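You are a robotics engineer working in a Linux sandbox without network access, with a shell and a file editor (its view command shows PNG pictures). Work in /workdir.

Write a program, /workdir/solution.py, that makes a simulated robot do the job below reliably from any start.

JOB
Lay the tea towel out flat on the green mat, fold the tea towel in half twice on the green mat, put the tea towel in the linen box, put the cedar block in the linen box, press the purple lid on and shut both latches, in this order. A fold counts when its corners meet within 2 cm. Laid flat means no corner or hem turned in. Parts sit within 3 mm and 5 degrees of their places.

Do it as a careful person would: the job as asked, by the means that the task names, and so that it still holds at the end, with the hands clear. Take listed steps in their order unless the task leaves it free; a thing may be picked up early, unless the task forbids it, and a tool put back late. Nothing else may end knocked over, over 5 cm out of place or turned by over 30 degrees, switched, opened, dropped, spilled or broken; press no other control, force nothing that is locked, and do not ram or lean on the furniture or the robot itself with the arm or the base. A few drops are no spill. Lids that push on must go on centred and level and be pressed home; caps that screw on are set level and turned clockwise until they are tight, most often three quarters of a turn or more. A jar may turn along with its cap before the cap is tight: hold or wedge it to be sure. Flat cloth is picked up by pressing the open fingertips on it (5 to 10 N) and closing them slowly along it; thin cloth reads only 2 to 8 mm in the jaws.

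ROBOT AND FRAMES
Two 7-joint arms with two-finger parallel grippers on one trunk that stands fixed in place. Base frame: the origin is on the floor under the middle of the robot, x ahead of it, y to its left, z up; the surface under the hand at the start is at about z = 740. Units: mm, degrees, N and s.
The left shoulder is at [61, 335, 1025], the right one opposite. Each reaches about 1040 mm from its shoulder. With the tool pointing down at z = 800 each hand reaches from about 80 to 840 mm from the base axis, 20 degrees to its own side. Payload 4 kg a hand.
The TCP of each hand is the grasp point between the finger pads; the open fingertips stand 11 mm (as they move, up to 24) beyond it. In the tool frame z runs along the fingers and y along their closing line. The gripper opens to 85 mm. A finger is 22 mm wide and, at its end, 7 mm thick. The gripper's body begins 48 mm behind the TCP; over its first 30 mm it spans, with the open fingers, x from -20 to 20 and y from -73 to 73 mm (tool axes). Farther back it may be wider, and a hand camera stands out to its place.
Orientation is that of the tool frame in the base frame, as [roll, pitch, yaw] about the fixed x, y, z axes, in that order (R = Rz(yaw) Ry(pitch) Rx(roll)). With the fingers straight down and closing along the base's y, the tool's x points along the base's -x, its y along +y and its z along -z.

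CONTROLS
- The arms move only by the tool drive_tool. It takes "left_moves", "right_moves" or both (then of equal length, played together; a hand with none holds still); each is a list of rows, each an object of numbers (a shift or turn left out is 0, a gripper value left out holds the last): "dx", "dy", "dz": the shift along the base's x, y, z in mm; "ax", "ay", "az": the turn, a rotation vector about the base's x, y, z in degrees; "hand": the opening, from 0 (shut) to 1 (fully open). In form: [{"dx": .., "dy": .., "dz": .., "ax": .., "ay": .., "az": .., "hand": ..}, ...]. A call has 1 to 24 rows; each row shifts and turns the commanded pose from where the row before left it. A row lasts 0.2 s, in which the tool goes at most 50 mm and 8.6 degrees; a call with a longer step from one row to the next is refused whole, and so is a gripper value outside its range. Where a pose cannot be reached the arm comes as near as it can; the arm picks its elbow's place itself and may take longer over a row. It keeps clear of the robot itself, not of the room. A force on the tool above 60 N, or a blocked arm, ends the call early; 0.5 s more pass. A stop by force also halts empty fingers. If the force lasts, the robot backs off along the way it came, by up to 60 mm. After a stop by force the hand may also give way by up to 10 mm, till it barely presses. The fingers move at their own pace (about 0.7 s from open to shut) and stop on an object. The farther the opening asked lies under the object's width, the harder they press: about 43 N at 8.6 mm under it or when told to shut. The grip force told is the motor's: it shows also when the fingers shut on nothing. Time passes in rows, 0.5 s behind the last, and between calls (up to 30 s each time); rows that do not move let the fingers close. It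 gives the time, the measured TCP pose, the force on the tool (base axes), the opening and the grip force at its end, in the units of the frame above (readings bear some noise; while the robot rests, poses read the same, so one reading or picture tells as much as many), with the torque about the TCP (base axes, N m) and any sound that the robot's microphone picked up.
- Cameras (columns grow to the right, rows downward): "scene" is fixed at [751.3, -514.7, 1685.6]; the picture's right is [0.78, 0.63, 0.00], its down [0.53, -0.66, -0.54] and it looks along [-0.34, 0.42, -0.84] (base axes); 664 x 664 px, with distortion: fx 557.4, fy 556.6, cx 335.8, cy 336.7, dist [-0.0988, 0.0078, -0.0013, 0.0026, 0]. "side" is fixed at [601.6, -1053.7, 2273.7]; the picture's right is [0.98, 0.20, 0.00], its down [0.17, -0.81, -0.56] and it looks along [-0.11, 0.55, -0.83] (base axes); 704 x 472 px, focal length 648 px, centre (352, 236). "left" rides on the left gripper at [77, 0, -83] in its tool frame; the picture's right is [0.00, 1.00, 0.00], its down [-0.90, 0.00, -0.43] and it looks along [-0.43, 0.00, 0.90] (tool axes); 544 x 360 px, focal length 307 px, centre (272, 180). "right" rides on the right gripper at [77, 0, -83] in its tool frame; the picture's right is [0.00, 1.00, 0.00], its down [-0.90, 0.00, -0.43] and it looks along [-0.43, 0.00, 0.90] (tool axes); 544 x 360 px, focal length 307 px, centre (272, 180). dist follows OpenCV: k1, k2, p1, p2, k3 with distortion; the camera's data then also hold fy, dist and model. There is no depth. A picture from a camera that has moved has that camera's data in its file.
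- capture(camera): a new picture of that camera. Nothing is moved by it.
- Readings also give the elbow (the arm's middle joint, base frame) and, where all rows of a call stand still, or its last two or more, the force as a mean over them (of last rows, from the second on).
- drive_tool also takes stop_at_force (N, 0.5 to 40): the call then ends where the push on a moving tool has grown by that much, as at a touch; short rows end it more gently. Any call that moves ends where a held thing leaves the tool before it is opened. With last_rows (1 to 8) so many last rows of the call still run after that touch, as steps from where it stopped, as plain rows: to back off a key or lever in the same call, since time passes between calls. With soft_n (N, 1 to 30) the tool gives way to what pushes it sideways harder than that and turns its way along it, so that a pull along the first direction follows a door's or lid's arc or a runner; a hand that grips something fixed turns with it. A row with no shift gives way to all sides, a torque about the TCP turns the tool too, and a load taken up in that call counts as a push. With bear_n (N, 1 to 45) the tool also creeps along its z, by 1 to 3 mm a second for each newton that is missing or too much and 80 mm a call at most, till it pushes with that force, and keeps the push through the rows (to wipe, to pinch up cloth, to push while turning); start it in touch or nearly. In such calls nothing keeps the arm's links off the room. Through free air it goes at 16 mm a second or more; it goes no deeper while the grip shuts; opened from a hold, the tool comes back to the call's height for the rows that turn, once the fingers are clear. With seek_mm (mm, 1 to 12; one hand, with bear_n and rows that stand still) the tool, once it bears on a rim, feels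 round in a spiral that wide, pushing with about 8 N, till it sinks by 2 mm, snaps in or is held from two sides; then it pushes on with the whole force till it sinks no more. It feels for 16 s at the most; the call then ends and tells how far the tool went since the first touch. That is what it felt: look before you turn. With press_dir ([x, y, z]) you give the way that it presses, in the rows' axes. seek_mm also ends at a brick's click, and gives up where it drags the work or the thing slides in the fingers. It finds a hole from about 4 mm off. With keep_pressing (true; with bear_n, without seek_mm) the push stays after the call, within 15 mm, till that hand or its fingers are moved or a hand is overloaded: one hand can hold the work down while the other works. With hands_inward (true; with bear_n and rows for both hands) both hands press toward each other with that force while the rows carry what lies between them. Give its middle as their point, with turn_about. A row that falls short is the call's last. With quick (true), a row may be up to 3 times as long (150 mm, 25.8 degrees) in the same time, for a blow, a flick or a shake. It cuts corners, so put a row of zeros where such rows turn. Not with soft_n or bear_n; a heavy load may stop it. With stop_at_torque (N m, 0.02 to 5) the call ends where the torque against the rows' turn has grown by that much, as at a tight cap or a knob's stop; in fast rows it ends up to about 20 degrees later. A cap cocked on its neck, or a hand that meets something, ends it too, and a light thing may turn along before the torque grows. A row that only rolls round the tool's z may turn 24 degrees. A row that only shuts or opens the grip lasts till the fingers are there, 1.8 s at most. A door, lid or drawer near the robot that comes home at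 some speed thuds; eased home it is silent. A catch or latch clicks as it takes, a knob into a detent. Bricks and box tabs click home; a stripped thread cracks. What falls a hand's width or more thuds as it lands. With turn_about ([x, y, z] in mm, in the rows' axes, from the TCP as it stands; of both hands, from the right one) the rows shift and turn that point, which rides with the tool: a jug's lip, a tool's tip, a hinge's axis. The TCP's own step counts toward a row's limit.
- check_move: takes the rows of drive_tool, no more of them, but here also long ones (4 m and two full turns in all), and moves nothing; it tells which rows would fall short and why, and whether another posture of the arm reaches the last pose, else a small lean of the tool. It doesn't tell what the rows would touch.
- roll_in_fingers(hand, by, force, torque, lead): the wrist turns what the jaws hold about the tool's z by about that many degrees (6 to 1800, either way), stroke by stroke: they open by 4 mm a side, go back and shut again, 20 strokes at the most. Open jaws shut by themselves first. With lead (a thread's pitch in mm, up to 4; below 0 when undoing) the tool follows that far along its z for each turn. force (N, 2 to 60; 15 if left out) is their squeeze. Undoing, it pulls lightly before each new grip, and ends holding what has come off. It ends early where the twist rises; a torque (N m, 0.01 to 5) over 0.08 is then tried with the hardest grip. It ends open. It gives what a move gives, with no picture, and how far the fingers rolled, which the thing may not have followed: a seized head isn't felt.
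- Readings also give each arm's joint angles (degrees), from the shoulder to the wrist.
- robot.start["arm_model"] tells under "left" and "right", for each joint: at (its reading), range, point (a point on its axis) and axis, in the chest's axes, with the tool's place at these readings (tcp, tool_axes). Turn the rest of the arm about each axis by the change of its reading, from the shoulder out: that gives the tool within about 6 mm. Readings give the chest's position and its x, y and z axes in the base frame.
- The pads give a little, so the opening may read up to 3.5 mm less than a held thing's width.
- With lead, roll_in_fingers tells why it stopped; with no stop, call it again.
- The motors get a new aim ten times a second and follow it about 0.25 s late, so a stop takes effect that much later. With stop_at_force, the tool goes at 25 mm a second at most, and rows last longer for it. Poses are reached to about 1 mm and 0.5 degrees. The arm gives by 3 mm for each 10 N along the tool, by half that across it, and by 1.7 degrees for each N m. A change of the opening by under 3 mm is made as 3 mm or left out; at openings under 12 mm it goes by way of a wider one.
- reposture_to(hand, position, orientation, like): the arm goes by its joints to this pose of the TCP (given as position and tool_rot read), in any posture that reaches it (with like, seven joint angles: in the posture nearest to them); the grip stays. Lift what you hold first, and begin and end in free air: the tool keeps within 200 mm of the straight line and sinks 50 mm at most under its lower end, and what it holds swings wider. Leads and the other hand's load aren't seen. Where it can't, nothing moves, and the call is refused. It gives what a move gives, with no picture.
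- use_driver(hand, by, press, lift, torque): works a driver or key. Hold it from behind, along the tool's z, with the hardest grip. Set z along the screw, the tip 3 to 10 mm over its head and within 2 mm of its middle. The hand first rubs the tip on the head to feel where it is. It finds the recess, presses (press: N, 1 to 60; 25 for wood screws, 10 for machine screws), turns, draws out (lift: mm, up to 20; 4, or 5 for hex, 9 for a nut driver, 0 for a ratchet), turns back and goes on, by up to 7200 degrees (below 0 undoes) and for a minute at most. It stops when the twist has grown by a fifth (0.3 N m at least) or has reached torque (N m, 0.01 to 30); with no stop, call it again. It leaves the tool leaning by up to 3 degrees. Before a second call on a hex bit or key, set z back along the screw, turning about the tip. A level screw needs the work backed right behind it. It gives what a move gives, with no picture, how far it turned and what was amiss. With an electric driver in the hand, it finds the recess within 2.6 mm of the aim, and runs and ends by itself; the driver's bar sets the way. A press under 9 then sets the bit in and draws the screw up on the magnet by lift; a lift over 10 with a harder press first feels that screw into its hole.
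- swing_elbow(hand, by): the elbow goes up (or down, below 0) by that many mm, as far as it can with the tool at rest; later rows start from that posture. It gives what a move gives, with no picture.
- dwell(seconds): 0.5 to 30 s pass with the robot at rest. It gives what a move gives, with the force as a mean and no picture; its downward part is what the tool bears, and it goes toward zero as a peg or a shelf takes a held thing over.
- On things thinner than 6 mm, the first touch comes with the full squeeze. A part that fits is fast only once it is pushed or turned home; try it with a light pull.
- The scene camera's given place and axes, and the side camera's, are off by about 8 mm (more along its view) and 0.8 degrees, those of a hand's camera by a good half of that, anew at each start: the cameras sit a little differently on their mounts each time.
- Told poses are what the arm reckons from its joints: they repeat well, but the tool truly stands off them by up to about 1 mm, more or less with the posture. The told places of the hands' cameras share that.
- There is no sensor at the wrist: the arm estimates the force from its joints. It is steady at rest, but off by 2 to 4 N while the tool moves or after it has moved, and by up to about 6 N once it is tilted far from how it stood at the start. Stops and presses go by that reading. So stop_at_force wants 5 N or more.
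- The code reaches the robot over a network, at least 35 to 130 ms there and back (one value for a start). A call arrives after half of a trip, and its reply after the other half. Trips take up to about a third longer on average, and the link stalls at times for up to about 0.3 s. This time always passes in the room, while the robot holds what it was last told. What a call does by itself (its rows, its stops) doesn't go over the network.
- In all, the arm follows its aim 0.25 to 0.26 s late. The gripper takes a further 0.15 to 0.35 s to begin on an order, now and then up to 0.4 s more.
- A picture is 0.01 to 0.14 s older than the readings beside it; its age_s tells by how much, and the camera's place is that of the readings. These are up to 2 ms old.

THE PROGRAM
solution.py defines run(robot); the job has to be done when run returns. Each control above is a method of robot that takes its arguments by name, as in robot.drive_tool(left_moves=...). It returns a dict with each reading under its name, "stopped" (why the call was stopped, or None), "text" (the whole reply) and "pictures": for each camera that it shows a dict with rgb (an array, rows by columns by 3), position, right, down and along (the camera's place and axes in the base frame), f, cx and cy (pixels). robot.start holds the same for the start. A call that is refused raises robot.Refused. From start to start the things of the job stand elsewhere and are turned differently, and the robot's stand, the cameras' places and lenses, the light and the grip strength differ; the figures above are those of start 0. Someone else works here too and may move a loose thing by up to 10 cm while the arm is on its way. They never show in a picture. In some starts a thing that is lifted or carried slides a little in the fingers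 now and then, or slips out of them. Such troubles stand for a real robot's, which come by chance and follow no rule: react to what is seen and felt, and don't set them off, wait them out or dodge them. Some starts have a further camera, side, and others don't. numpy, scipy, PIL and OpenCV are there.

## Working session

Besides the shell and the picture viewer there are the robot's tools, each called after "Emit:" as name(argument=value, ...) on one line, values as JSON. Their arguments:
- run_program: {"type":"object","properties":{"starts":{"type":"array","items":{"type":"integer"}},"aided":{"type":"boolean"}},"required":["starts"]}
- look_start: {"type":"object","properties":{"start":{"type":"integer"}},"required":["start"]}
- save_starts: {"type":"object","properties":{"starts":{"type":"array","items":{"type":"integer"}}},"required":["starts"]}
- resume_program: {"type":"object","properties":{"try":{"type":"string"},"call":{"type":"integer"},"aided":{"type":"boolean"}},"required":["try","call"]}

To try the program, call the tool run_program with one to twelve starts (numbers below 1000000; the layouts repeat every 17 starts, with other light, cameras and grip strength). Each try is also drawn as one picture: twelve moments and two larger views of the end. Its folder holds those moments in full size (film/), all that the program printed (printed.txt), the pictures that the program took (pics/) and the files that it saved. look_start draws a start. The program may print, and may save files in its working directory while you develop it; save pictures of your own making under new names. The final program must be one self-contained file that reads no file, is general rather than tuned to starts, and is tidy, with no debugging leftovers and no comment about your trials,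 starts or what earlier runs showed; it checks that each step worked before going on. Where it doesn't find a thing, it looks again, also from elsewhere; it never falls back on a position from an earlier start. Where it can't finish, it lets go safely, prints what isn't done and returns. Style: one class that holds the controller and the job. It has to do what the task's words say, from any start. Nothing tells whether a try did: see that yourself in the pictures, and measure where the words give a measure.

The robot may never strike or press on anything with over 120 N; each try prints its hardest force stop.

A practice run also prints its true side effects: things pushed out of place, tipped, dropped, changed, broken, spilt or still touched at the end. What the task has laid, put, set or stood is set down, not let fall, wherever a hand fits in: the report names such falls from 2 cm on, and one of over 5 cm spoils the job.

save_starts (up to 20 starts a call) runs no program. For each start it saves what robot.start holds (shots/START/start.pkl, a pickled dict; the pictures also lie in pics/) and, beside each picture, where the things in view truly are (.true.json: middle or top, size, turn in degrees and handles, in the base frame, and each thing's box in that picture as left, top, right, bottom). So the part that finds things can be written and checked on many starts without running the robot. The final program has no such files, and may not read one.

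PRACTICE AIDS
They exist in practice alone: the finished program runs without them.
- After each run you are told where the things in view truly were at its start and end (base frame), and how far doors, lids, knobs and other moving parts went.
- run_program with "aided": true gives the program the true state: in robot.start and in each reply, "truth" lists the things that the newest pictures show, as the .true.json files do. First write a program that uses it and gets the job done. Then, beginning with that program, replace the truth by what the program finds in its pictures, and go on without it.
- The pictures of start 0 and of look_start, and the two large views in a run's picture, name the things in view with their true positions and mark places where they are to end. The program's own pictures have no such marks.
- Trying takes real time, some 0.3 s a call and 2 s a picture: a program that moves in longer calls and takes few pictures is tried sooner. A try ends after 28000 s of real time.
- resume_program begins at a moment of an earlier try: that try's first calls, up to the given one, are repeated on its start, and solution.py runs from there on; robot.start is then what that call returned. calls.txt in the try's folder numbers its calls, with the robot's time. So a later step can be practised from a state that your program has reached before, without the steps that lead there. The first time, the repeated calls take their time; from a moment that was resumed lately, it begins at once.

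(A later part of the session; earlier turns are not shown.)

Emit:
run_program(starts=[17,18,20,22,23,28,30], aided=true)

```text
start 17: the program ran to its end; ended at 40 s after 31 calls; force stops 0; side effects: none; picture: runs/032_start17/film.png
truly, at the start (base frame, mm): tea towel middle [700.0, -63.0, 762.0], its own corners [[757.0, 39.0, 742.0], [650.0, -60.0, 741.0], [682.0, -189.0, 742.0], [801.0, -45.0, 741.0]], 24% lying open; green mat top [390.0, -20.0, 743.0], turned -90.0 degrees; linen box top [425.0, -368.0, 744.0], turned -180.0 degrees; cedar block middle [664.0, 218.0, 749.0], turned -156.0 degrees; linen box lid middle [390.0, 338.0, 749.0], turned -180.0 degrees; linen box middle [425.0, -368.0, 775.0], turned -180.0 degrees; linen box left latch middle [589.0, -368.0, 784.0], turned to 118.0 degrees (shut 0.0, open 120.0); tennis ball middle [656.0, -239.0, 778.0], turned 125.0 degrees; ball dish middle [656.0, -239.0, 755.0], turned -55.0 degrees; linen box right latch middle [262.0, -368.0, 784.0], turned to 118.0 degrees (shut 0.0, open 120.0)
truly, at the end (base frame, mm): tea towel middle [700.0, -63.0, 762.0], its own corners [[757.0, 39.0, 742.0], [650.0, -60.0, 741.0], [682.0, -189.0, 742.0], [801.0, -45.0, 741.0]], 24% lying open; green mat top [390.0, -20.0, 743.0], turned -90.0 degrees; linen box top [425.0, -368.0, 744.0], turned -180.0 degrees; cedar block middle [664.0, 218.0, 749.0], turned -156.0 degrees; linen box lid middle [390.0, 338.0, 749.0], turned -180.0 degrees; linen box middle [425.0, -368.0, 775.0], turned -180.0 degrees; linen box left latch middle [589.0, -368.0, 784.0], turned to 118.0 degrees (shut 0.0, open 120.0); linen box right latch middle [262.0, -368.0, 784.0], turned to 118.0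 degrees (shut 0.0, open 120.0); tennis ball middle [656.0, -239.0, 778.0], turned 125.0 degrees; ball dish middle [656.0, -239.0, 755.0], turned -55.0 degrees
truly, parts that move: linen box left latch turns from 0 (shut) to 120 (open) degrees: 118 at the start, 118 to 118 on the way, 118 at the end; linen box right latch turns from 0 (shut) to 120 (open) degrees: 118 at the start, 118 to 118 on the way, 118 at the end

start 18: the program ran to its end; ended at 40 s after 31 calls; force stops 0; side effects: none; picture: runs/032_start18/film.png
truly, at the start (base frame, mm): tea towel middle [680.0, -32.0, 763.0], its own corners [[689.0, 80.0, 742.0], [627.0, -49.0, 741.0], [682.0, -139.0, 741.0], [767.0, 14.0, 742.0]], 20% lying open; green mat top [440.0, 30.0, 743.0], turned -90.0 degrees; linen box top [475.0, -318.0, 744.0], turned 180.0 degrees; cedar block middle [641.0, 254.0, 749.0], turned -107.0 degrees; linen box lid middle [440.0, 388.0, 749.0], turned 180.0 degrees; linen box right latch middle [312.0, -318.0, 784.0], turned to 118.0 degrees (shut 0.0, open 120.0); linen box middle [475.0, -318.0, 775.0], turned 180.0 degrees; linen box left latch middle [638.0, -318.0, 784.0], turned to 118.0 degrees (shut 0.0, open 120.0); tennis ball middle [700.0, -206.0, 778.0], turned 95.0 degrees
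truly, at the end (base frame, mm): tea towel middle [680.0, -32.0, 763.0], its own corners [[689.0, 80.0, 742.0], [627.0, -49.0, 741.0], [682.0, -139.0, 741.0], [767.0, 14.0, 742.0]], 20% lying open; green mat top [440.0, 30.0, 743.0], turned -90.0 degrees; linen box top [475.0, -318.0, 744.0], turned 180.0 degrees; cedar block middle [641.0, 254.0, 749.0], turned -107.0 degrees; linen box lid middle [440.0, 388.0, 749.0], turned 180.0 degrees; linen box middle [475.0, -318.0, 775.0], turned 180.0 degrees; linen box right latch middle [312.0, -318.0, 784.0], turned to 118.0 degrees (shut 0.0, open 120.0); linen box left latch middle [638.0, -318.0, 784.0], turned to 118.0 degrees (shut 0.0, open 120.0); tennis ball middle [700.0, -206.0, 778.0], turned 95.0 degrees; ball dish middle [700.0, -206.0, 755.0], turned -85.0 degrees
truly, parts that move: linen box right latch turns from 0 (shut) to 120 (open) degrees: 118 at the start, 118 to 118 on the way, 118 at the end; linen box left latch turns from 0 (shut) to 120 (open) degrees: 118 at the start, 118 to 118 on the way, 118 at the end

start 20: the program ran to its end; ended at 38 s after 31 calls; force stops 0; side effects: none; picture: runs/032_start20/film.png
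truly, at the start (base frame, mm): tea towel middle [712.0, -70.0, 765.0], its own corners [[715.0, 52.0, 742.0], [656.0, -86.0, 742.0], [730.0, -184.0, 741.0], [749.0, 6.0, 741.0]], 21% lying open; green mat top [390.0, -20.0, 743.0], turned -90.0 degrees; linen box top [425.0, -368.0, 744.0], turned -180.0 degrees; cedar block middle [678.0, 266.0, 749.0], turned -152.0 degrees; linen box lid middle [390.0, 338.0, 749.0], turned -180.0 degrees; linen box middle [425.0, -368.0, 775.0], turned -180.0 degrees; linen box right latch middle [262.0, -368.0, 784.0], turned to 118.0 degrees (shut 0.0, open 120.0); linen box left latch middle [589.0, -368.0, 784.0], turned to 118.0 degrees (shut 0.0, open 120.0); tennis ball middle [688.0, -258.0, 778.0], turned 61.0 degrees; ball dish middle [688.0, -258.0, 755.0], turned -119.0 degrees
truly, at the end (base frame, mm): tea towel middle [712.0, -70.0, 765.0], its own corners [[715.0, 52.0, 742.0], [656.0, -86.0, 742.0], [730.0, -184.0, 741.0], [749.0, 6.0, 741.0]], 21% lying open; green mat top [390.0, -20.0, 743.0], turned -90.0 degrees; linen box top [425.0, -368.0, 744.0], turned -180.0 degrees; cedar block middle [678.0, 266.0, 749.0], turned -152.0 degrees; linen box lid middle [390.0, 338.0, 749.0], turned -180.0 degrees; linen box middle [425.0, -368.0, 775.0], turned -180.0 degrees; linen box right latch middle [262.0, -368.0, 784.0], turned to 118.0 degrees (shut 0.0, open 120.0); linen box left latch middle [589.0, -368.0, 784.0], turned to 118.0 degrees (shut 0.0, open 120.0); tennis ball middle [688.0, -258.0, 778.0], turned 61.0 degrees; ball dish middle [688.0, -258.0, 755.0], turned -119.0 degrees
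truly, parts that move: linen box right latch turns from 0 (shut) to 120 (open) degrees: 118 at the start, 118 to 118 on the way, 118 at the end; linen box left latch turns from 0 (shut) to 120 (open) degrees: 118 at the start, 118 to 118 on the way, 118 at the end

start 22: the program ran to its end; ended at 38 s after 31 calls; force stops 0; side effects: none; picture: runs/032_start22/film.png
truly, at the start (base frame, mm): tea towel middle [771.0, -15.0, 762.0], its own corners [[732.0, 114.0, 742.0], [717.0, -35.0, 741.0], [834.0, -85.0, 741.0], [838.0, 52.0, 741.0]], 23% lying open; green mat top [490.0, 30.0, 743.0], turned -90.0 degrees; linen box top [525.0, -318.0, 744.0], turned 180.0 degrees; cedar block middle [746.0, 441.0, 749.0], turned -73.0 degrees; linen box lid middle [490.0, 388.0, 749.0], turned 180.0 degrees; linen box middle [525.0, -318.0, 775.0], turned 180.0 degrees; linen box right latch middle [362.0, -318.0, 784.0], turned to 118.0 degrees (shut 0.0, open 120.0); linen box left latch middle [688.0, -318.0, 784.0], turned to 118.0 degrees (shut 0.0, open 120.0); tennis ball middle [750.0, -274.0, 778.0], turned 108.0 degrees; ball dish middle [750.0, -274.0, 755.0], turned -72.0 degrees
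truly, at the end (base frame, mm): tea towel middle [771.0, -15.0, 762.0], its own corners [[732.0, 114.0, 742.0], [717.0, -35.0, 741.0], [834.0, -85.0, 741.0], [838.0, 52.0, 741.0]], 23% lying open; green mat top [490.0, 30.0, 743.0], turned -90.0 degrees; linen box top [525.0, -318.0, 744.0], turned 180.0 degrees; cedar block middle [746.0, 441.0, 749.0], turned -73.0 degrees; linen box lid middle [490.0, 388.0, 749.0], turned 180.0 degrees; linen box middle [525.0, -318.0, 775.0], turned 180.0 degrees; linen box right latch middle [362.0, -318.0, 784.0], turned to 118.0 degrees (shut 0.0, open 120.0); linen box left latch middle [688.0, -318.0, 784.0], turned to 118.0 degrees (shut 0.0, open 120.0); tennis ball middle [750.0, -274.0, 778.0], turned 108.0 degrees; ball dish middle [750.0, -274.0, 755.0], turned -72.0 degrees; die middle [552.0, 777.0, 751.0], turned -85.0 degrees; pawn middle [495.0, 777.0, 760.0], turned -83.0 degrees; counter tub middle [552.0, 833.0, 757.0], turned -92.0 degrees; wooden insert middle [735.0, 845.0, 759.0], turned -91.0 degrees; pawn middle [495.0, 833.0, 760.0], turned -97.0 degrees
truly, parts that move: linen box right latch turns from 0 (shut) to 120 (open) degrees: 118 at the start, 118 to 118 on the way, 118 at the end; linen box left latch turns from 0 (shut) to 120 (open) degrees: 118 at the start, 118 to 118 on the way, 118 at the end

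start 23: the program ran to its end; ended at 39 s after 31 calls; force stops 0; side effects: none; picture: runs/032_start23/film.png
truly, at the start (base frame, mm): tea towel middle [680.0, -46.0, 761.0], its own corners [[730.0, 59.0, 742.0], [624.0, -48.0, 741.0], [655.0, -152.0, 741.0], [780.0, -15.0, 741.0]], 22% lying open; green mat top [390.0, -20.0, 743.0], turned -90.0 degrees; linen box top [425.0, -368.0, 744.0], turned -180.0 degrees; cedar block middle [782.0, 122.0, 749.0], turned 177.0 degrees; linen box lid middle [390.0, 338.0, 749.0], turned -180.0 degrees; linen box middle [425.0, -368.0, 775.0], turned -180.0 degrees; linen box left latch middle [589.0, -368.0, 784.0], turned to 118.0 degrees (shut 0.0, open 120.0); tennis ball middle [650.0, -253.0, 778.0], turned 85.0 degrees; linen box right latch middle [262.0, -368.0, 784.0], turned to 118.0 degrees (shut 0.0, open 120.0); ball dish middle [650.0, -253.0, 755.0], turned -95.0 degrees
truly, at the end (base frame, mm): tea towel middle [680.0, -46.0, 761.0], its own corners [[730.0, 59.0, 742.0], [624.0, -48.0, 741.0], [655.0, -152.0, 741.0], [780.0, -15.0, 741.0]], 22% lying open; green mat top [390.0, -20.0, 743.0], turned -90.0 degrees; linen box top [425.0, -368.0, 744.0], turned -180.0 degrees; cedar block middle [782.0, 122.0, 749.0], turned 177.0 degrees; linen box lid middle [390.0, 338.0, 749.0], turned -180.0 degrees; linen box middle [425.0, -368.0, 775.0], turned -180.0 degrees; linen box left latch middle [589.0, -368.0, 784.0], turned to 118.0 degrees (shut 0.0, open 120.0); linen box right latch middle [262.0, -368.0, 784.0], turned to 118.0 degrees (shut 0.0, open 120.0); tennis ball middle [650.0, -253.0, 778.0], turned 85.0 degrees; ball dish middle [650.0, -253.0, 755.0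], turned -95.0 degrees
truly, parts that move: linen box left latch turns from 0 (shut) to 120 (open) degrees: 118 at the start, 118 to 118 on the way, 118 at the end; linen box right latch turns from 0 (shut) to 120 (open) degrees: 118 at the start, 118 to 118 on the way, 118 at the end

start 28: the program ran to its end; ended at 51 s after 32 calls; force stops 0; side effects: none; picture: runs/032_start28/film.png
truly, at the start (base frame, mm): tea towel middle [798.0, 42.0, 761.0], its own corners [[824.0, 157.0, 742.0], [753.0, 31.0, 741.0], [829.0, -72.0, 741.0], [903.0, 104.0, 741.0]], 22% lying open; green mat top [490.0, 30.0, 743.0], turned -90.0 degrees; linen box top [525.0, -318.0, 744.0], turned -180.0 degrees; cedar block middle [710.0, 304.0, 749.0], turned -112.0 degrees; linen box lid middle [490.0, 388.0, 749.0], turned -180.0 degrees; pawn middle [495.0, 777.0, 760.0], turned -83.0 degrees; pawn middle [495.0, 833.0, 760.0], turned -97.0 degrees; die middle [552.0, 777.0, 751.0], turned -85.0 degrees; counter tub middle [552.0, 833.0, 757.0], turned -92.0 degrees; linen box right latch middle [362.0, -318.0, 784.0], turned to 118.0 degrees (shut 0.0, open 120.0); dice shaker middle [615.0, 777.0, 760.0], turned -87.0 degrees; linen box middle [525.0, -318.0, 775.0], turned -180.0 degrees; counter tub middle [552.0, 889.0, 757.0], turned -93.0 degrees; card pack middle [612.0, 865.0, 761.0], turned -94.0 degrees; die middle [552.0, 945.0, 751.0], turned -84.0 degrees; sand timer middle [612.0, 945.0, 761.0], turned -86.0 degrees
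truly, at the end (base frame, mm): tea towel middle [798.0, 42.0, 761.0], its own corners [[824.0, 157.0, 742.0], [753.0, 31.0, 741.0], [829.0, -72.0, 741.0], [903.0, 104.0, 741.0]], 22% lying open; green mat top [490.0, 30.0, 743.0], turned -90.0 degrees; linen box top [525.0, -318.0, 744.0], turned -180.0 degrees; cedar block middle [710.0, 304.0, 749.0], turned -112.0 degrees; linen box lid middle [490.0, 388.0, 749.0], turned -180.0 degrees; linen box middle [525.0, -318.0, 775.0], turned -180.0 degrees; linen box right latch middle [362.0, -318.0, 784.0], turned to 118.0 degrees (shut 0.0, open 120.0); linen box left latch middle [689.0, -318.0, 784.0], turned to 118.0 degrees (shut 0.0, open 120.0); tennis ball middle [760.0, -161.0, 778.0], turned 82.0 degrees; ball dish middle [760.0, -161.0, 755.0], turned -98.0 degrees
truly, parts that move: linen box right latch turns from 0 (shut) to 120 (open) degrees: 118 at the start, 118 to 118 on the way, 118 at the end; linen box left latch turns from 0 (shut) to 120 (open) degrees: 118 at the start, 118 to 118 on the way, 118 at the end

start 30: the program ran to its end; ended at 55 s after 32 calls; force stops 0; side effects: none; picture: runs/032_start30/film.png
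truly, at the start (base frame, mm): tea towel middle [646.0, -45.0, 760.0], its own corners [[657.0, 72.0, 742.0], [591.0, -55.0, 741.0], [674.0, -171.0, 741.0], [701.0, 29.0, 741.0]], 25% lying open; green mat top [390.0, -20.0, 743.0], turned -90.0 degrees; linen box top [425.0, -368.0, 744.0], turned -180.0 degrees; cedar block middle [726.0, 128.0, 749.0], turned -56.0 degrees; linen box lid middle [390.0, 338.0, 749.0], turned -180.0 degrees; pawn middle [395.0, 727.0, 760.0], turned -83.0 degrees; die middle [452.0, 727.0, 751.0], turned -85.0 degrees; dice shaker middle [515.0, 727.0, 760.0], turned -87.0 degrees; counter tub middle [452.0, 783.0, 757.0], turned -92.0 degrees; pawn middle [395.0, 783.0, 760.0], turned -97.0 degrees; linen box middle [425.0, -368.0, 775.0], turned -180.0 degrees; card pack middle [512.0, 815.0, 761.0], turned -94.0 degrees; linen box left latch middle [589.0, -368.0, 784.0], turned to 118.0 degrees (shut 0.0, open 120.0); counter tub middle [452.0, 839.0, 757.0], turned -93.0 degrees; linen box right latch middle [262.0, -368.0, 784.0], turned to 118.0 degrees (shut 0.0, open 120.0); wooden insert middle [635.0, 795.0, 759.0], turned -91.0 degrees
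truly, at the end (base frame, mm): tea towel middle [646.0, -45.0, 760.0], its own corners [[657.0, 72.0, 742.0], [591.0, -55.0, 741.0], [674.0, -171.0, 741.0], [701.0, 29.0, 741.0]], 25% lying open; green mat top [390.0, -20.0, 743.0], turned -90.0 degrees; linen box top [425.0, -368.0, 744.0], turned -180.0 degrees; cedar block middle [726.0, 128.0, 749.0], turned -56.0 degrees; linen box lid middle [390.0, 338.0, 749.0], turned -180.0 degrees; linen box middle [425.0, -368.0, 775.0], turned -180.0 degrees; linen box left latch middle [589.0, -368.0, 784.0], turned to 118.0 degrees (shut 0.0, open 120.0); linen box right latch middle [262.0, -368.0, 784.0], turned to 118.0 degrees (shut 0.0, open 120.0); tennis ball middle [693.0, -222.0, 778.0], turned 79.0 degrees; ball dish middle [693.0, -222.0, 755.0], turned -101.0 degrees
truly, parts that move: linen box left latch turns from 0 (shut) to 120 (open) degrees: 118 at the start, 118 to 118 on the way, 118 at the end; linen box right latch turns from 0 (shut) to 120 (open) degrees: 118 at the start, 118 to 118 on the way, 118 at the end
```

```bash
cd /workdir; grep -h -v "cap " runs/032*/log.txt | cut -c1-200 | head -20; python3 dev/sh.py 032 look_at_heap,tip 340 4
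```

```text
(no output)
```

```bash
cd /workdir && ls && wc -l src/*.py dev/lib9.py dev/devjob.py dev/off.py && cat src/00_head.py src/10_arms.py
```

```text
__pycache__
dev
mk.sh
pics
runs
shots
show_starts.py
solution.py
src
start0
v
vis.py
   79 src/00_head.py
  111 src/10_arms.py
  130 src/20_eyes.py
   78 src/30_mat.py
   44 src/40_towelsee.py
  181 src/50_towel.py
   69 dev/lib9.py
   45 dev/devjob.py
   33 dev/off.py
  770 total
"""Spreads and folds a tea towel, packs it into the linen box with a cedar block and latches the lid.

A pose is an array [x, y, z, yaw, lean_x, lean_y]. With yaw 0 the fingers close along the base's y
and the hand camera looks ahead; the lean (degrees) tips the fingers from straight down toward x and y.
Pictures are judged by their tone: warmth (log R/B), greenness and log brightness, all against the table.
"""
import math

import cv2
import numpy as np
from scipy import ndimage
from scipy.optimize import least_squares
from scipy.spatial.transform import Rotation

SIDE = {'left': 1, 'right': -1}
TABLE_Z = 740.0
MAT_Z = TABLE_Z + 3
MAT_SIZE = (320.0, 450.0)
CAMERA_AT = np.array([77.0, 0.0, -83.0])
CAMERA_DIP = 25.5
UPPER_ARM, FOREARM, WRIST_TO_TCP = 420.8, 314.4, 309.5
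PINCH_WIDTH, PINCH_DEPTH, PINCH_HEIGHT = 36.0, 28.0, 22.0
LONGEST_SPAN = 440.0


class Unfinished(Exception):
    """A step of the job could not be done."""


def unit(v):
    v = np.asarray(v, float)
    return v / (np.linalg.norm(v) + 1e-12)


def norm(v):
    return float(np.linalg.norm(v))


def heading(v):
    return math.degrees(math.atan2(v[1], v[0]))


def toward(degrees):
    return np.array([math.cos(math.radians(degrees)), math.sin(math.radians(degrees))])


def wrap(degrees, period=360.0):
    return (degrees + period / 2) % period - period / 2


def turn2(degrees):
    return np.column_stack([toward(degrees), toward(degrees + 90)])


def tool_axes(yaw, lean):
    tip = Rotation.from_rotvec([lean[1], -lean[0], 0], degrees=True)
    return (tip * Rotation.from_euler('z', yaw, degrees=True)).as_matrix() @ np.diag([-1.0, 1.0, -1.0])


def shifted(pose, dx=0.0, dy=0.0, dz=0.0):
    return pose + [dx, dy, dz, 0, 0, 0]


class Job:
    """The controller of both arms, the eyes, and the steps of the job."""

    def __init__(self, robot):
        self.robot = robot
        self.now = robot.start
        self.shoulder = {hand: np.add(robot.start['arm_model'][hand]['point'][1], robot.start['chest position'])
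                         for hand in SIDE}
        self.white = {}
        self.mount_error = {}
        self.mat = None
        self.mat_size = np.array(MAT_SIZE)

    def say(self, *words):
        print(*words)

    # ---------------------------------------------------------------- arms

    def pose(self, hand):
        """The measured pose, with the yaw counted as the wrist is wound."""
        place = np.array(self.now[hand + '_position'], float)
        axes = Rotation.from_euler('xyz', self.now[hand + '_tool_rot'], degrees=True).as_matrix()
        lean = unit(axes[:2, 2]) * math.degrees(math.acos(min(1.0, -axes[2, 2])))
        yaw = -heading(tool_axes(0, lean).T @ axes[:, 0])
        wound = self.bearing(hand, place) + SIDE[hand] * (180 - self.now[hand + '_joint angles'][6])
        return np.r_[place, wound + wrap(yaw - wound), lean]

    def opening(self, hand):
        return self.now[hand + '_gripper_width']

    def force(self, hand):
        return np.array(self.now[hand + '_ft_force'], float)

    def bearing(self, hand, place):
        return heading(np.asarray(place)[:2] - self.shoulder[hand][:2])

    def winding(self, hand, place, yaw):
        """How far the wrist stands from the middle of its range at this yaw."""
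        return wrap(yaw - self.bearing(hand, place) - SIDE[hand] * 175)

    def reaches(self, hand, place, lean):
        fingers = tool_axes(0, lean)[:, 2]
        span = np.asarray(place) - WRIST_TO_TCP * fingers - self.shoulder[hand]
        length = norm(span)
        if not 258 < length < 718:
            return False
        rise = math.atan2(span[2], norm(span[:2])) - math.acos(
            (length ** 2 + FOREARM ** 2 - UPPER_ARM ** 2) / (2 * length * FOREARM))
        forearm = np.r_[unit(span[:2]) * math.cos(rise), math.sin(rise)]
        return forearm @ fingers > math.cos(math.radians(110))

    def least_lean(self, hand, place, way=None, most=60):
        """The smallest lean along `way` with which the hand reaches the place, or None."""
        way = toward(self.bearing(hand, place)) if way is None else way
        for degrees in sorted(range(-most, most + 1, 2), key=abs):
            if self.reaches(hand, place, way * degrees):
                return way * degrees
        return None

    def aim(self, hand, place, yaw, lean=None):
        """A pose at the place; without a lean it leans as little as the arm's reach allows."""
        if lean is None:
            lean = self.least_lean(hand, place)
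        if lean is None:
            raise Unfinished('a place is out of reach')
        return np.r_[place, self.bearing(hand, place) + SIDE[hand] * 175 + self.winding(hand, place, yaw), lean]

    def drive(self, rows, **options):
        """Plays rows, given by hand; tells whether they ran to their end."""
        for first in range(0, len(next(iter(rows.values()))), 24):
            moves = {hand + '_moves': part[first:first + 24] for hand, part in rows.items()}
            self.now = self.robot.drive_tool(**moves, **options)
            if self.now['stopped']:
                return False
        return True

    def move(self, ways, opening=None, step=45.0, settle=0, **options):
        """Moves hands together through their poses; tells whether they all arrived."""
        ways = {hand: np.atleast_2d(np.array(way, float)) for hand, way in ways.items()}
        paths = {hand: [self.pose(hand)] for hand in ways}
        for leg in range(max(map(len, ways.values()))):
            change = {hand: way[min(leg, len(way) - 1)] - paths[hand][-1] for hand, way in ways.items()}
            count = max(math.ceil(max(norm(c[:3]) / step, norm(c[3:]) / 8, 0.01)) for c in change.values())
            for hand, path in paths.items():
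                path += [path[-1] + change[hand] * (k + 1) / count for k in range(count)]
        rows = {}
        for hand, path in paths.items():
            rows[hand] = [self.row(a, b) for a, b in zip(path, path[1:])] + [{} for _ in range(settle)]
            width = opening.get(hand) if isinstance(opening, dict) else opening
            if width is not None:
                rows[hand][0]['hand'] = min(1.0, width / 85)
        if not self.drive(rows, **options):
            return False
        errors = [self.pose(hand) - way[-1] for hand, way in ways.items()]
        return all(norm(e[:3]) < 10 and norm(e[3:]) < 5 for e in errors)

    @staticmethod
    def row(a, b):
        turn = Rotation.from_matrix(tool_axes(b[3], b[4:]) @ tool_axes(a[3], a[4:]).T).as_rotvec(degrees=True)
        return dict(zip(('dx', 'dy', 'dz', 'ax', 'ay', 'az'), map(float, (*(b - a)[:3], *turn))))

    def travel(self, ways, **options):
        """Moves through free air; a hand that falls short is sent on once more."""
        if self.move(ways, **options):
            return True
        ends = {hand: np.atleast_2d(way)[-1] for hand, way in ways.items()}
        return all([self.move({hand: end}) for hand, end in ends.items()])

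    def lift(self, hands, height, **options):
        return self.move({hand: shifted(self.pose(hand), dz=height) for hand in hands}, **options)

    def grip(self, hands, width):
        self.drive({hand: [{'hand': min(1.0, width / 85)}] for hand in hands})

    def rest_pose(self, hand):
        """A pose beside the mat that leaves room for the other arm."""
        return self.aim(hand, [400, SIDE[hand] * 430, TABLE_Z + 270], SIDE[hand] * 180, (10, 0))

    def unwind(self, hand):
        """Brings the arm into its working posture: elbow up, wrist in the middle of its range."""
        place = self.rest_pose(hand)[:3]
        try:
            self.now = self.robot.reposture_to(hand=hand, position=place.tolist(), orientation=[180, 0, 0],
                                               like=[-15, 10, 0, 100, 0, 70, 10])
        except self.robot.Refused:
            self.travel({hand: self.rest_pose(hand)})
```

```bash
cd /workdir && cat src/20_eyes.py src/30_mat.py src/40_towelsee.py
```

```text
    # ---------------------------------------------------------------- eyes

    def view_pose(self, hand, point, height, yaw, tilt=0.0):
        """The pose from which the hand's camera, `height` above the point, sees it clear of the fingers."""
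        lean = toward(yaw) * (tilt - CAMERA_DIP)
        back = toward(yaw) * height * math.tan(math.radians(10 - tilt))
        camera = np.asarray(point, float) + np.r_[back, height]
        return self.aim(hand, camera - tool_axes(yaw, lean) @ CAMERA_AT, yaw, lean)

    def shoot(self, camera):
        return self.develop(camera, self.robot.capture(camera=camera)['pictures'][camera])

    def develop(self, camera, picture):
        """Adds the tone to a picture, and the mask of the pixels that the fingers leave free."""
        log = np.log(cv2.GaussianBlur(picture['rgb'].astype(np.float32), (0, 0), 0.7) + 4)
        tone = np.dstack([log[..., 0] - log[..., 2], log[..., 1] - (log[..., 0] + log[..., 2]) / 2, log.mean(2)])
        picture = dict(picture, camera=camera, tone=tone, free=np.ones(tone.shape[:2], np.uint8))
        if camera in SIDE:
            pose, half = self.pose(camera), self.opening(camera) / 2
            axes = tool_axes(pose[3], pose[4:])
            for side in (-1, 1):
                for block in ([(15, -4, 13, 27), (15, -4, 16, -20)], [(22, -2, 24, -12), (22, -half, 72 - half, -50)]):
                    corners = [[x, side * (half + y), z] for reach, *ys, z in block for x in (-reach, reach) for y in ys]
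                    outline = self.project(picture, pose[:3] + np.array(corners) @ axes.T)
                    cv2.fillConvexPoly(picture['free'], cv2.convexHull(outline.astype(np.int32)), 0)
        if camera not in self.white:
            pale = tone[(np.abs(tone[..., 0]) < 0.25) & (np.abs(tone[..., 1]) < 0.1) & (tone[..., 2] > 4)]
            self.white[camera] = np.median(pale, 0) if len(pale) > 500 else np.array([0, 0, 4.7])
        return picture

    def camera_frame(self, picture):
        """The camera's place and axes, set right by the measured error of its mount."""
        axes = np.column_stack([picture['right'], picture['down'], picture['along']])
        error = self.mount_error.get(picture['camera'], np.zeros(6))
        return picture['position'] + axes @ error[:3], axes @ Rotation.from_rotvec(error[3:], degrees=True).as_matrix()

    @staticmethod
    def lens(picture):
        matrix = np.array([[picture['f'], 0, picture['cx'] - 0.5],
                           [0, picture.get('fy', picture['f']), picture['cy'] - 0.5], [0, 0, 1]])
        return matrix, np.array(picture.get('dist', np.zeros(5)), float)

    def project(self, picture, points):
        place, axes = self.camera_frame(picture)
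        seen = (np.reshape(points, (-1, 3)) - place) @ axes
        x, y = np.clip(seen[:, :2] / np.maximum(seen[:, 2:], 1e-3), -1.5, 1.5).T
        matrix, (k1, k2, p1, p2, k3) = self.lens(picture)
        r2 = x * x + y * y
        gain = 1 + r2 * (k1 + r2 * (k2 + r2 * k3))
        bent = np.column_stack([x * gain + 2 * p1 * x * y + p2 * (r2 + 2 * x * x),
                                y * gain + p1 * (r2 + 2 * y * y) + 2 * p2 * x * y])
        return bent * np.diag(matrix)[:2] + matrix[:2, 2]

    def on_plane(self, picture, pixels, z):
        """Where the rays of the pixels meet the level plane at z."""
        place, axes = self.camera_frame(picture)
        flat = cv2.undistortPoints(np.reshape(pixels, (-1, 1, 2)).astype(float), *self.lens(picture))[:, 0]
        rays = np.column_stack([flat, np.ones(len(flat))]) @ axes.T
        return (place + rays * ((z - place[2]) / rays[:, 2:]))[:, :2]

    def sample(self, picture, xy, z):
        """The tone at points (an array of rows by columns by 2) of a level plane, and which of them are in view."""
        pixels = self.project(picture, np.dstack([xy, np.full(xy.shape[:2], z)]))
        pixels = pixels.reshape(xy.shape).astype(np.float32)
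        tone = cv2.remap(picture['tone'], pixels, None, cv2.INTER_LINEAR, borderMode=cv2.BORDER_REPLICATE)
        seen = cv2.remap(picture['free'], pixels, None, cv2.INTER_NEAREST) > 0
        return tone - self.white[picture['camera']], seen

    @staticmethod
    def grid(middle, half, pitch=1.0):
        """Points of the plane round the middle; the first index runs along x, the second along y."""
        xs, ys = (m + np.arange(-h, h + pitch / 2, pitch) for m, h in zip(middle, half))
        return np.dstack(np.meshgrid(xs, ys, indexing='ij'))

    @staticmethod
    def shows(kind, tone):
        """Which points have the colour of that kind of thing."""
        warm, green, bright = np.moveaxis(tone, -1, 0)
        if kind == 'mat':
            return (green > 0.14) & (warm < 0) & (warm > -0.45)
        if kind == 'stripe':
            return (warm < -0.4) & (np.abs(green) < 0.15) & (bright > -1.9)
        if kind == 'linen':
            return (warm > 0.04) & (warm < 0.25) & (np.abs(green) < 0.08) & (bright > -1.2)
        if kind == 'lid':
            return (green < -0.085) & (warm < -0.05) & (bright > -1.9)
        if kind == 'purple':
            return (green < -0.3) & (warm < -0.1)
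        if kind == 'cedar':
            return (warm > 0.4) & (green < 0.05) & (green > -0.2) & (bright > -1.9)
        return (warm > 0.5) & (green > 0.3)

    @staticmethod
    def blobs(mask, clean=3):
        """The connected parts of a mask, largest first."""
        mask = cv2.morphologyEx(mask.astype(np.uint8), cv2.MORPH_OPEN, np.ones((clean, clean), np.uint8))
        count, labels, stats, _ = cv2.connectedComponentsWithStats(mask)
        return [labels == k for k in sorted(range(1, count), key=lambda k: -stats[k, cv2.CC_STAT_AREA])[:12]]

    @staticmethod
    def rectangle(points):
        """Middle, heading of the long side, and (long, short) size of the tightest rectangle round the points."""
        middle, size, angle = cv2.minAreaRect(points.astype(np.float32))
        return np.array(middle), wrap(angle + 90 * (size[1] > size[0]), 180), np.sort(size)[::-1]

    def edge_pixels(self, picture, points, normals, z, channel, levels, reach):
        """Pixels on an edge near the points: going along the normals, a channel of the tone passes from
        about levels[0] to about levels[1]. Returns them with the indices of their points."""
        steps = np.arange(-reach - 5, reach + 5.1, 0.5)
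        tone, seen = self.sample(picture, points[:, None] + normals[:, None] * steps[:, None], z)
        share = (tone[..., channel] - levels[0]) / (levels[1] - levels[0])
        found, kept = [], []
        for k in np.flatnonzero(seen.all(1)):
            jump = np.convolve(share[k], np.r_[np.ones(8), 0, -np.ones(8)] / 8, 'same')
            at = 10 + int(np.argmax(jump[10:-10]))
            inner, outer = tone[k, at - 10:at - 5], tone[k, at + 6:at + 11]
            if abs(share[k, at - 10:at - 5].mean()) > 0.35 or abs(share[k, at + 6:at + 11].mean() - 1) > 0.35:
                continue
            low, high = self.linear(inner).mean(0), self.linear(outer).mean(0)
            mix = (self.linear(tone[k, at - 6:at + 7]) - low) @ (high - low) / norm(high - low) ** 2
            found.append(points[k] + normals[k] * (steps[at] + 0.5 * (6.5 - np.clip(mix, 0, 1).sum())))
            kept.append(k)
        found = np.reshape(found, (-1, 2))
        return self.project(picture, np.column_stack([found, np.full(len(found), z)])), np.array(kept, int)

    @staticmethod
    def linear(tone):
        """Red, green and blue of a tone."""
        return np.exp(tone @ np.array([[0.5, 0, -0.5], [-1 / 3, 2 / 3, -1 / 3], [1, 1, 1]]))

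    # ---------------------------------------------------------------- the mat, and the cameras' mounts

    def on_mat(self, x, y, z=0.0):
        """The place that lies at x, y from the mat's middle, along its sides, and z over it."""
        return np.r_[self.mat[:2] + turn2(self.mat[2]) @ [x, y], MAT_Z + z]

    def mat_coordinates(self, xy):
        return (np.asarray(xy)[..., :2] - self.mat[:2]) @ turn2(self.mat[2])

    def spot_mat(self, pictures):
        xy = self.grid((500, 0), (400, 600), 4)
        green = np.zeros(xy.shape[:2], bool)
        for picture in pictures:
            tone, seen = self.sample(picture, xy, MAT_Z)
            green |= self.shows('mat', tone) & seen
        for blob in self.blobs(green)[:1]:
            middle, angle, size = self.rectangle(xy[blob])
            if np.all(np.abs(size[::-1] - MAT_SIZE) < 60):
                return np.r_[middle, wrap(angle - 90, 180)]
        return None

    def find_mat(self):
        pictures = [self.develop(camera, picture) for camera, picture in self.robot.start['pictures'].items()]
        self.mat = self.spot_mat(pictures)
        for hand in SIDE:
            if self.now[hand + '_joint angles'][6] < 0:
                self.unwind(hand)
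        for x in (420, 320, 540):
            if self.mat is None:
                self.travel({hand: self.view_pose(hand, [x, side * 220, MAT_Z], 440, 180) for hand, side in SIDE.items()})
                self.mat = self.spot_mat([self.shoot(hand) for hand in SIDE])
        if self.mat is None:
            raise Unfinished('the green mat was not found')

    def calibrate(self):
        """Looks at the mat's edges from several sides and fits its place and the errors of both camera mounts."""
        pictures = []
        for x, y, height, yaw, tilt in ((50, 210, 330, 30, 25), (0, 190, 300, 95, 0), (0, 240, 420, 180, 0),
                                        (0, 170, 260, 250, 25)):
            self.travel({hand: self.view_pose(hand, self.on_mat(x, side * y), height, side * yaw, tilt)
                         for hand, side in SIDE.items()}, opening=0)
            pictures += [self.shoot(hand) for hand in SIDE]
        for reach in (30, 8, 4):
            self.fit_mat(pictures, reach)
        for hand in SIDE:
            ring = self.mat_edge(12)[0][None]
            samples = [self.sample(picture, ring, TABLE_Z) for picture in pictures if picture['camera'] == hand]
            self.white[hand] = self.white[hand] + np.median(np.vstack([tone[seen] for tone, seen in samples]), 0)

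    def mat_edge(self, outside=0.0):
        """Points round the mat, their outward normals, and the same normals in the mat's axes."""
        points, normals = [], []
        for normal in np.array([[1, 0], [-1, 0], [0, 1], [0, -1]]):
            across = np.abs(normal[::-1])
            for place in np.arange(12 - across @ self.mat_size / 2, across @ self.mat_size / 2 - 12, 10):
                points.append(normal * (self.mat_size / 2 + outside) + across * place)
                normals.append(normal)
        turn = turn2(self.mat[2]).T
        return self.mat[:2] + np.array(points) @ turn, np.array(normals) @ turn, np.array(normals)

    def fit_mat(self, pictures, reach):
        points, normals, sides = self.mat_edge()
        edges = [(picture, *self.edge_pixels(picture, points, normals, MAT_Z, 1, (0.27, 0), reach))
                 for picture in pictures]
        edges = [edge for edge in edges if len(edge[2])]
        if sum(len(kept) for _, _, kept in edges) < 100:
            raise Unfinished("the mat's edges do not show")

        def misses(guess):
            self.mat, self.mat_size = guess[:3], guess[3:5]
            self.mount_error = dict(zip(SIDE, guess[5:].reshape(2, 6)))
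            off = [((self.mat_coordinates(self.on_plane(picture, pixels, MAT_Z)) - sides[kept] * self.mat_size / 2)
                    * sides[kept]).sum(1) for picture, pixels, kept in edges]
            return np.concatenate(off + [self.mat_size - MAT_SIZE, guess[5:] * np.tile(np.repeat([0.3, 3], 3), 2)])

        first = np.r_[self.mat, self.mat_size, *(self.mount_error.get(hand, np.zeros(6)) for hand in SIDE)]
        self.misfit = misses(least_squares(misses, first, loss='soft_l1', x_scale='jac').x)

    # ---------------------------------------------------------------- seeing the towel

    def see_towel(self, picture, middle, half, z):
        """The towel's outline in a picture, as a dict of its maps, its area and its tips; None if it isn't there."""
        xy = self.grid(middle, half)
        tone, seen = self.sample(picture, xy, z)
        over_mat = np.all(np.abs(self.mat_coordinates(xy)) < self.mat_size / 2 - 4, axis=-1)
        stripe = self.shows('stripe', tone) & seen
        smooth = cv2.GaussianBlur(tone, (0, 0), 1.2)
        cloth = np.where(over_mat, (tone[..., 1] < 0.12) & (tone[..., 1] > -0.15), self.shows('linen', smooth) | stripe) & seen
        cloth = cv2.morphologyEx(cloth.astype(np.uint8), cv2.MORPH_CLOSE, cv2.getStructuringElement(cv2.MORPH_ELLIPSE, (9, 9)))
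        parts = [part for part in self.blobs(cloth) if part.sum() > 6000 and (part & stripe).sum() > 200]
        if not parts:
            return None
        cloth = ndimage.binary_fill_holes(parts[0])
        outline = max(cv2.findContours(cloth.astype(np.uint8), cv2.RETR_EXTERNAL, cv2.CHAIN_APPROX_NONE)[0], key=len)[:, 0, ::-1]
        seen[[0, -1]] = seen[:, [0, -1]] = False
        stripe = cv2.morphologyEx((stripe & cloth).astype(np.uint8), cv2.MORPH_OPEN, np.ones((2, 2), np.uint8))
        towel = dict(xy=xy, cloth=cloth, area=float(cloth.sum()), middle=xy[cloth].mean(0), outline=xy[tuple(outline.T)],
                     to_stripe=ndimage.distance_transform_edt(stripe == 0)[tuple(outline.T)],
                     hidden=ndimage.distance_transform_edt(seen)[tuple(outline.T)] < 4)
        towel['tips'] = self.tips(towel)
        return towel

    def tips(self, towel):
        """The sharp points of the outline, best first. Each has its place, the way into the cloth, its angle,
        and a score that is high where it looks like a corner: white, at a hem's width from the stripes."""
        line = ndimage.gaussian_filter1d(towel['outline'], 1.5, axis=0, mode='wrap')
        run = np.r_[0, np.cumsum(np.linalg.norm(np.diff(line, axis=0, append=line[:1]), axis=1))]

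        def along(distance):
            return np.column_stack([np.interp(run[:-1] + distance, run[:-1], line[:, k], period=run[-1]) for k in (0, 1)])

        ahead, behind = along(24) - line, along(-24) - line
        turning = np.sign(np.sum(line[:, 0] * np.roll(line[:, 1], -1) - line[:, 1] * np.roll(line[:, 0], -1)))
        angle = np.degrees(turning * (np.arctan2(*behind.T[::-1]) - np.arctan2(*ahead.T[::-1]))) % 360
        sharpest = (angle == ndimage.minimum_filter1d(angle, 31, mode='wrap')) & (angle < 135) & ~towel['hidden']
        found = []
        for k in np.flatnonzero(sharpest):
            hem = towel['to_stripe'][k]
            score = np.interp(angle[k], (100, 140), (1, 0)) * np.interp(hem, (5, 20, 33, 50), (0.1, 1, 1, 0.1))
            found.append(dict(place=line[k], inward=unit(unit(ahead[k]) + unit(behind[k])), angle=angle[k], hem=hem, score=score))
        return sorted(found, key=lambda tip: -tip['score'])
```

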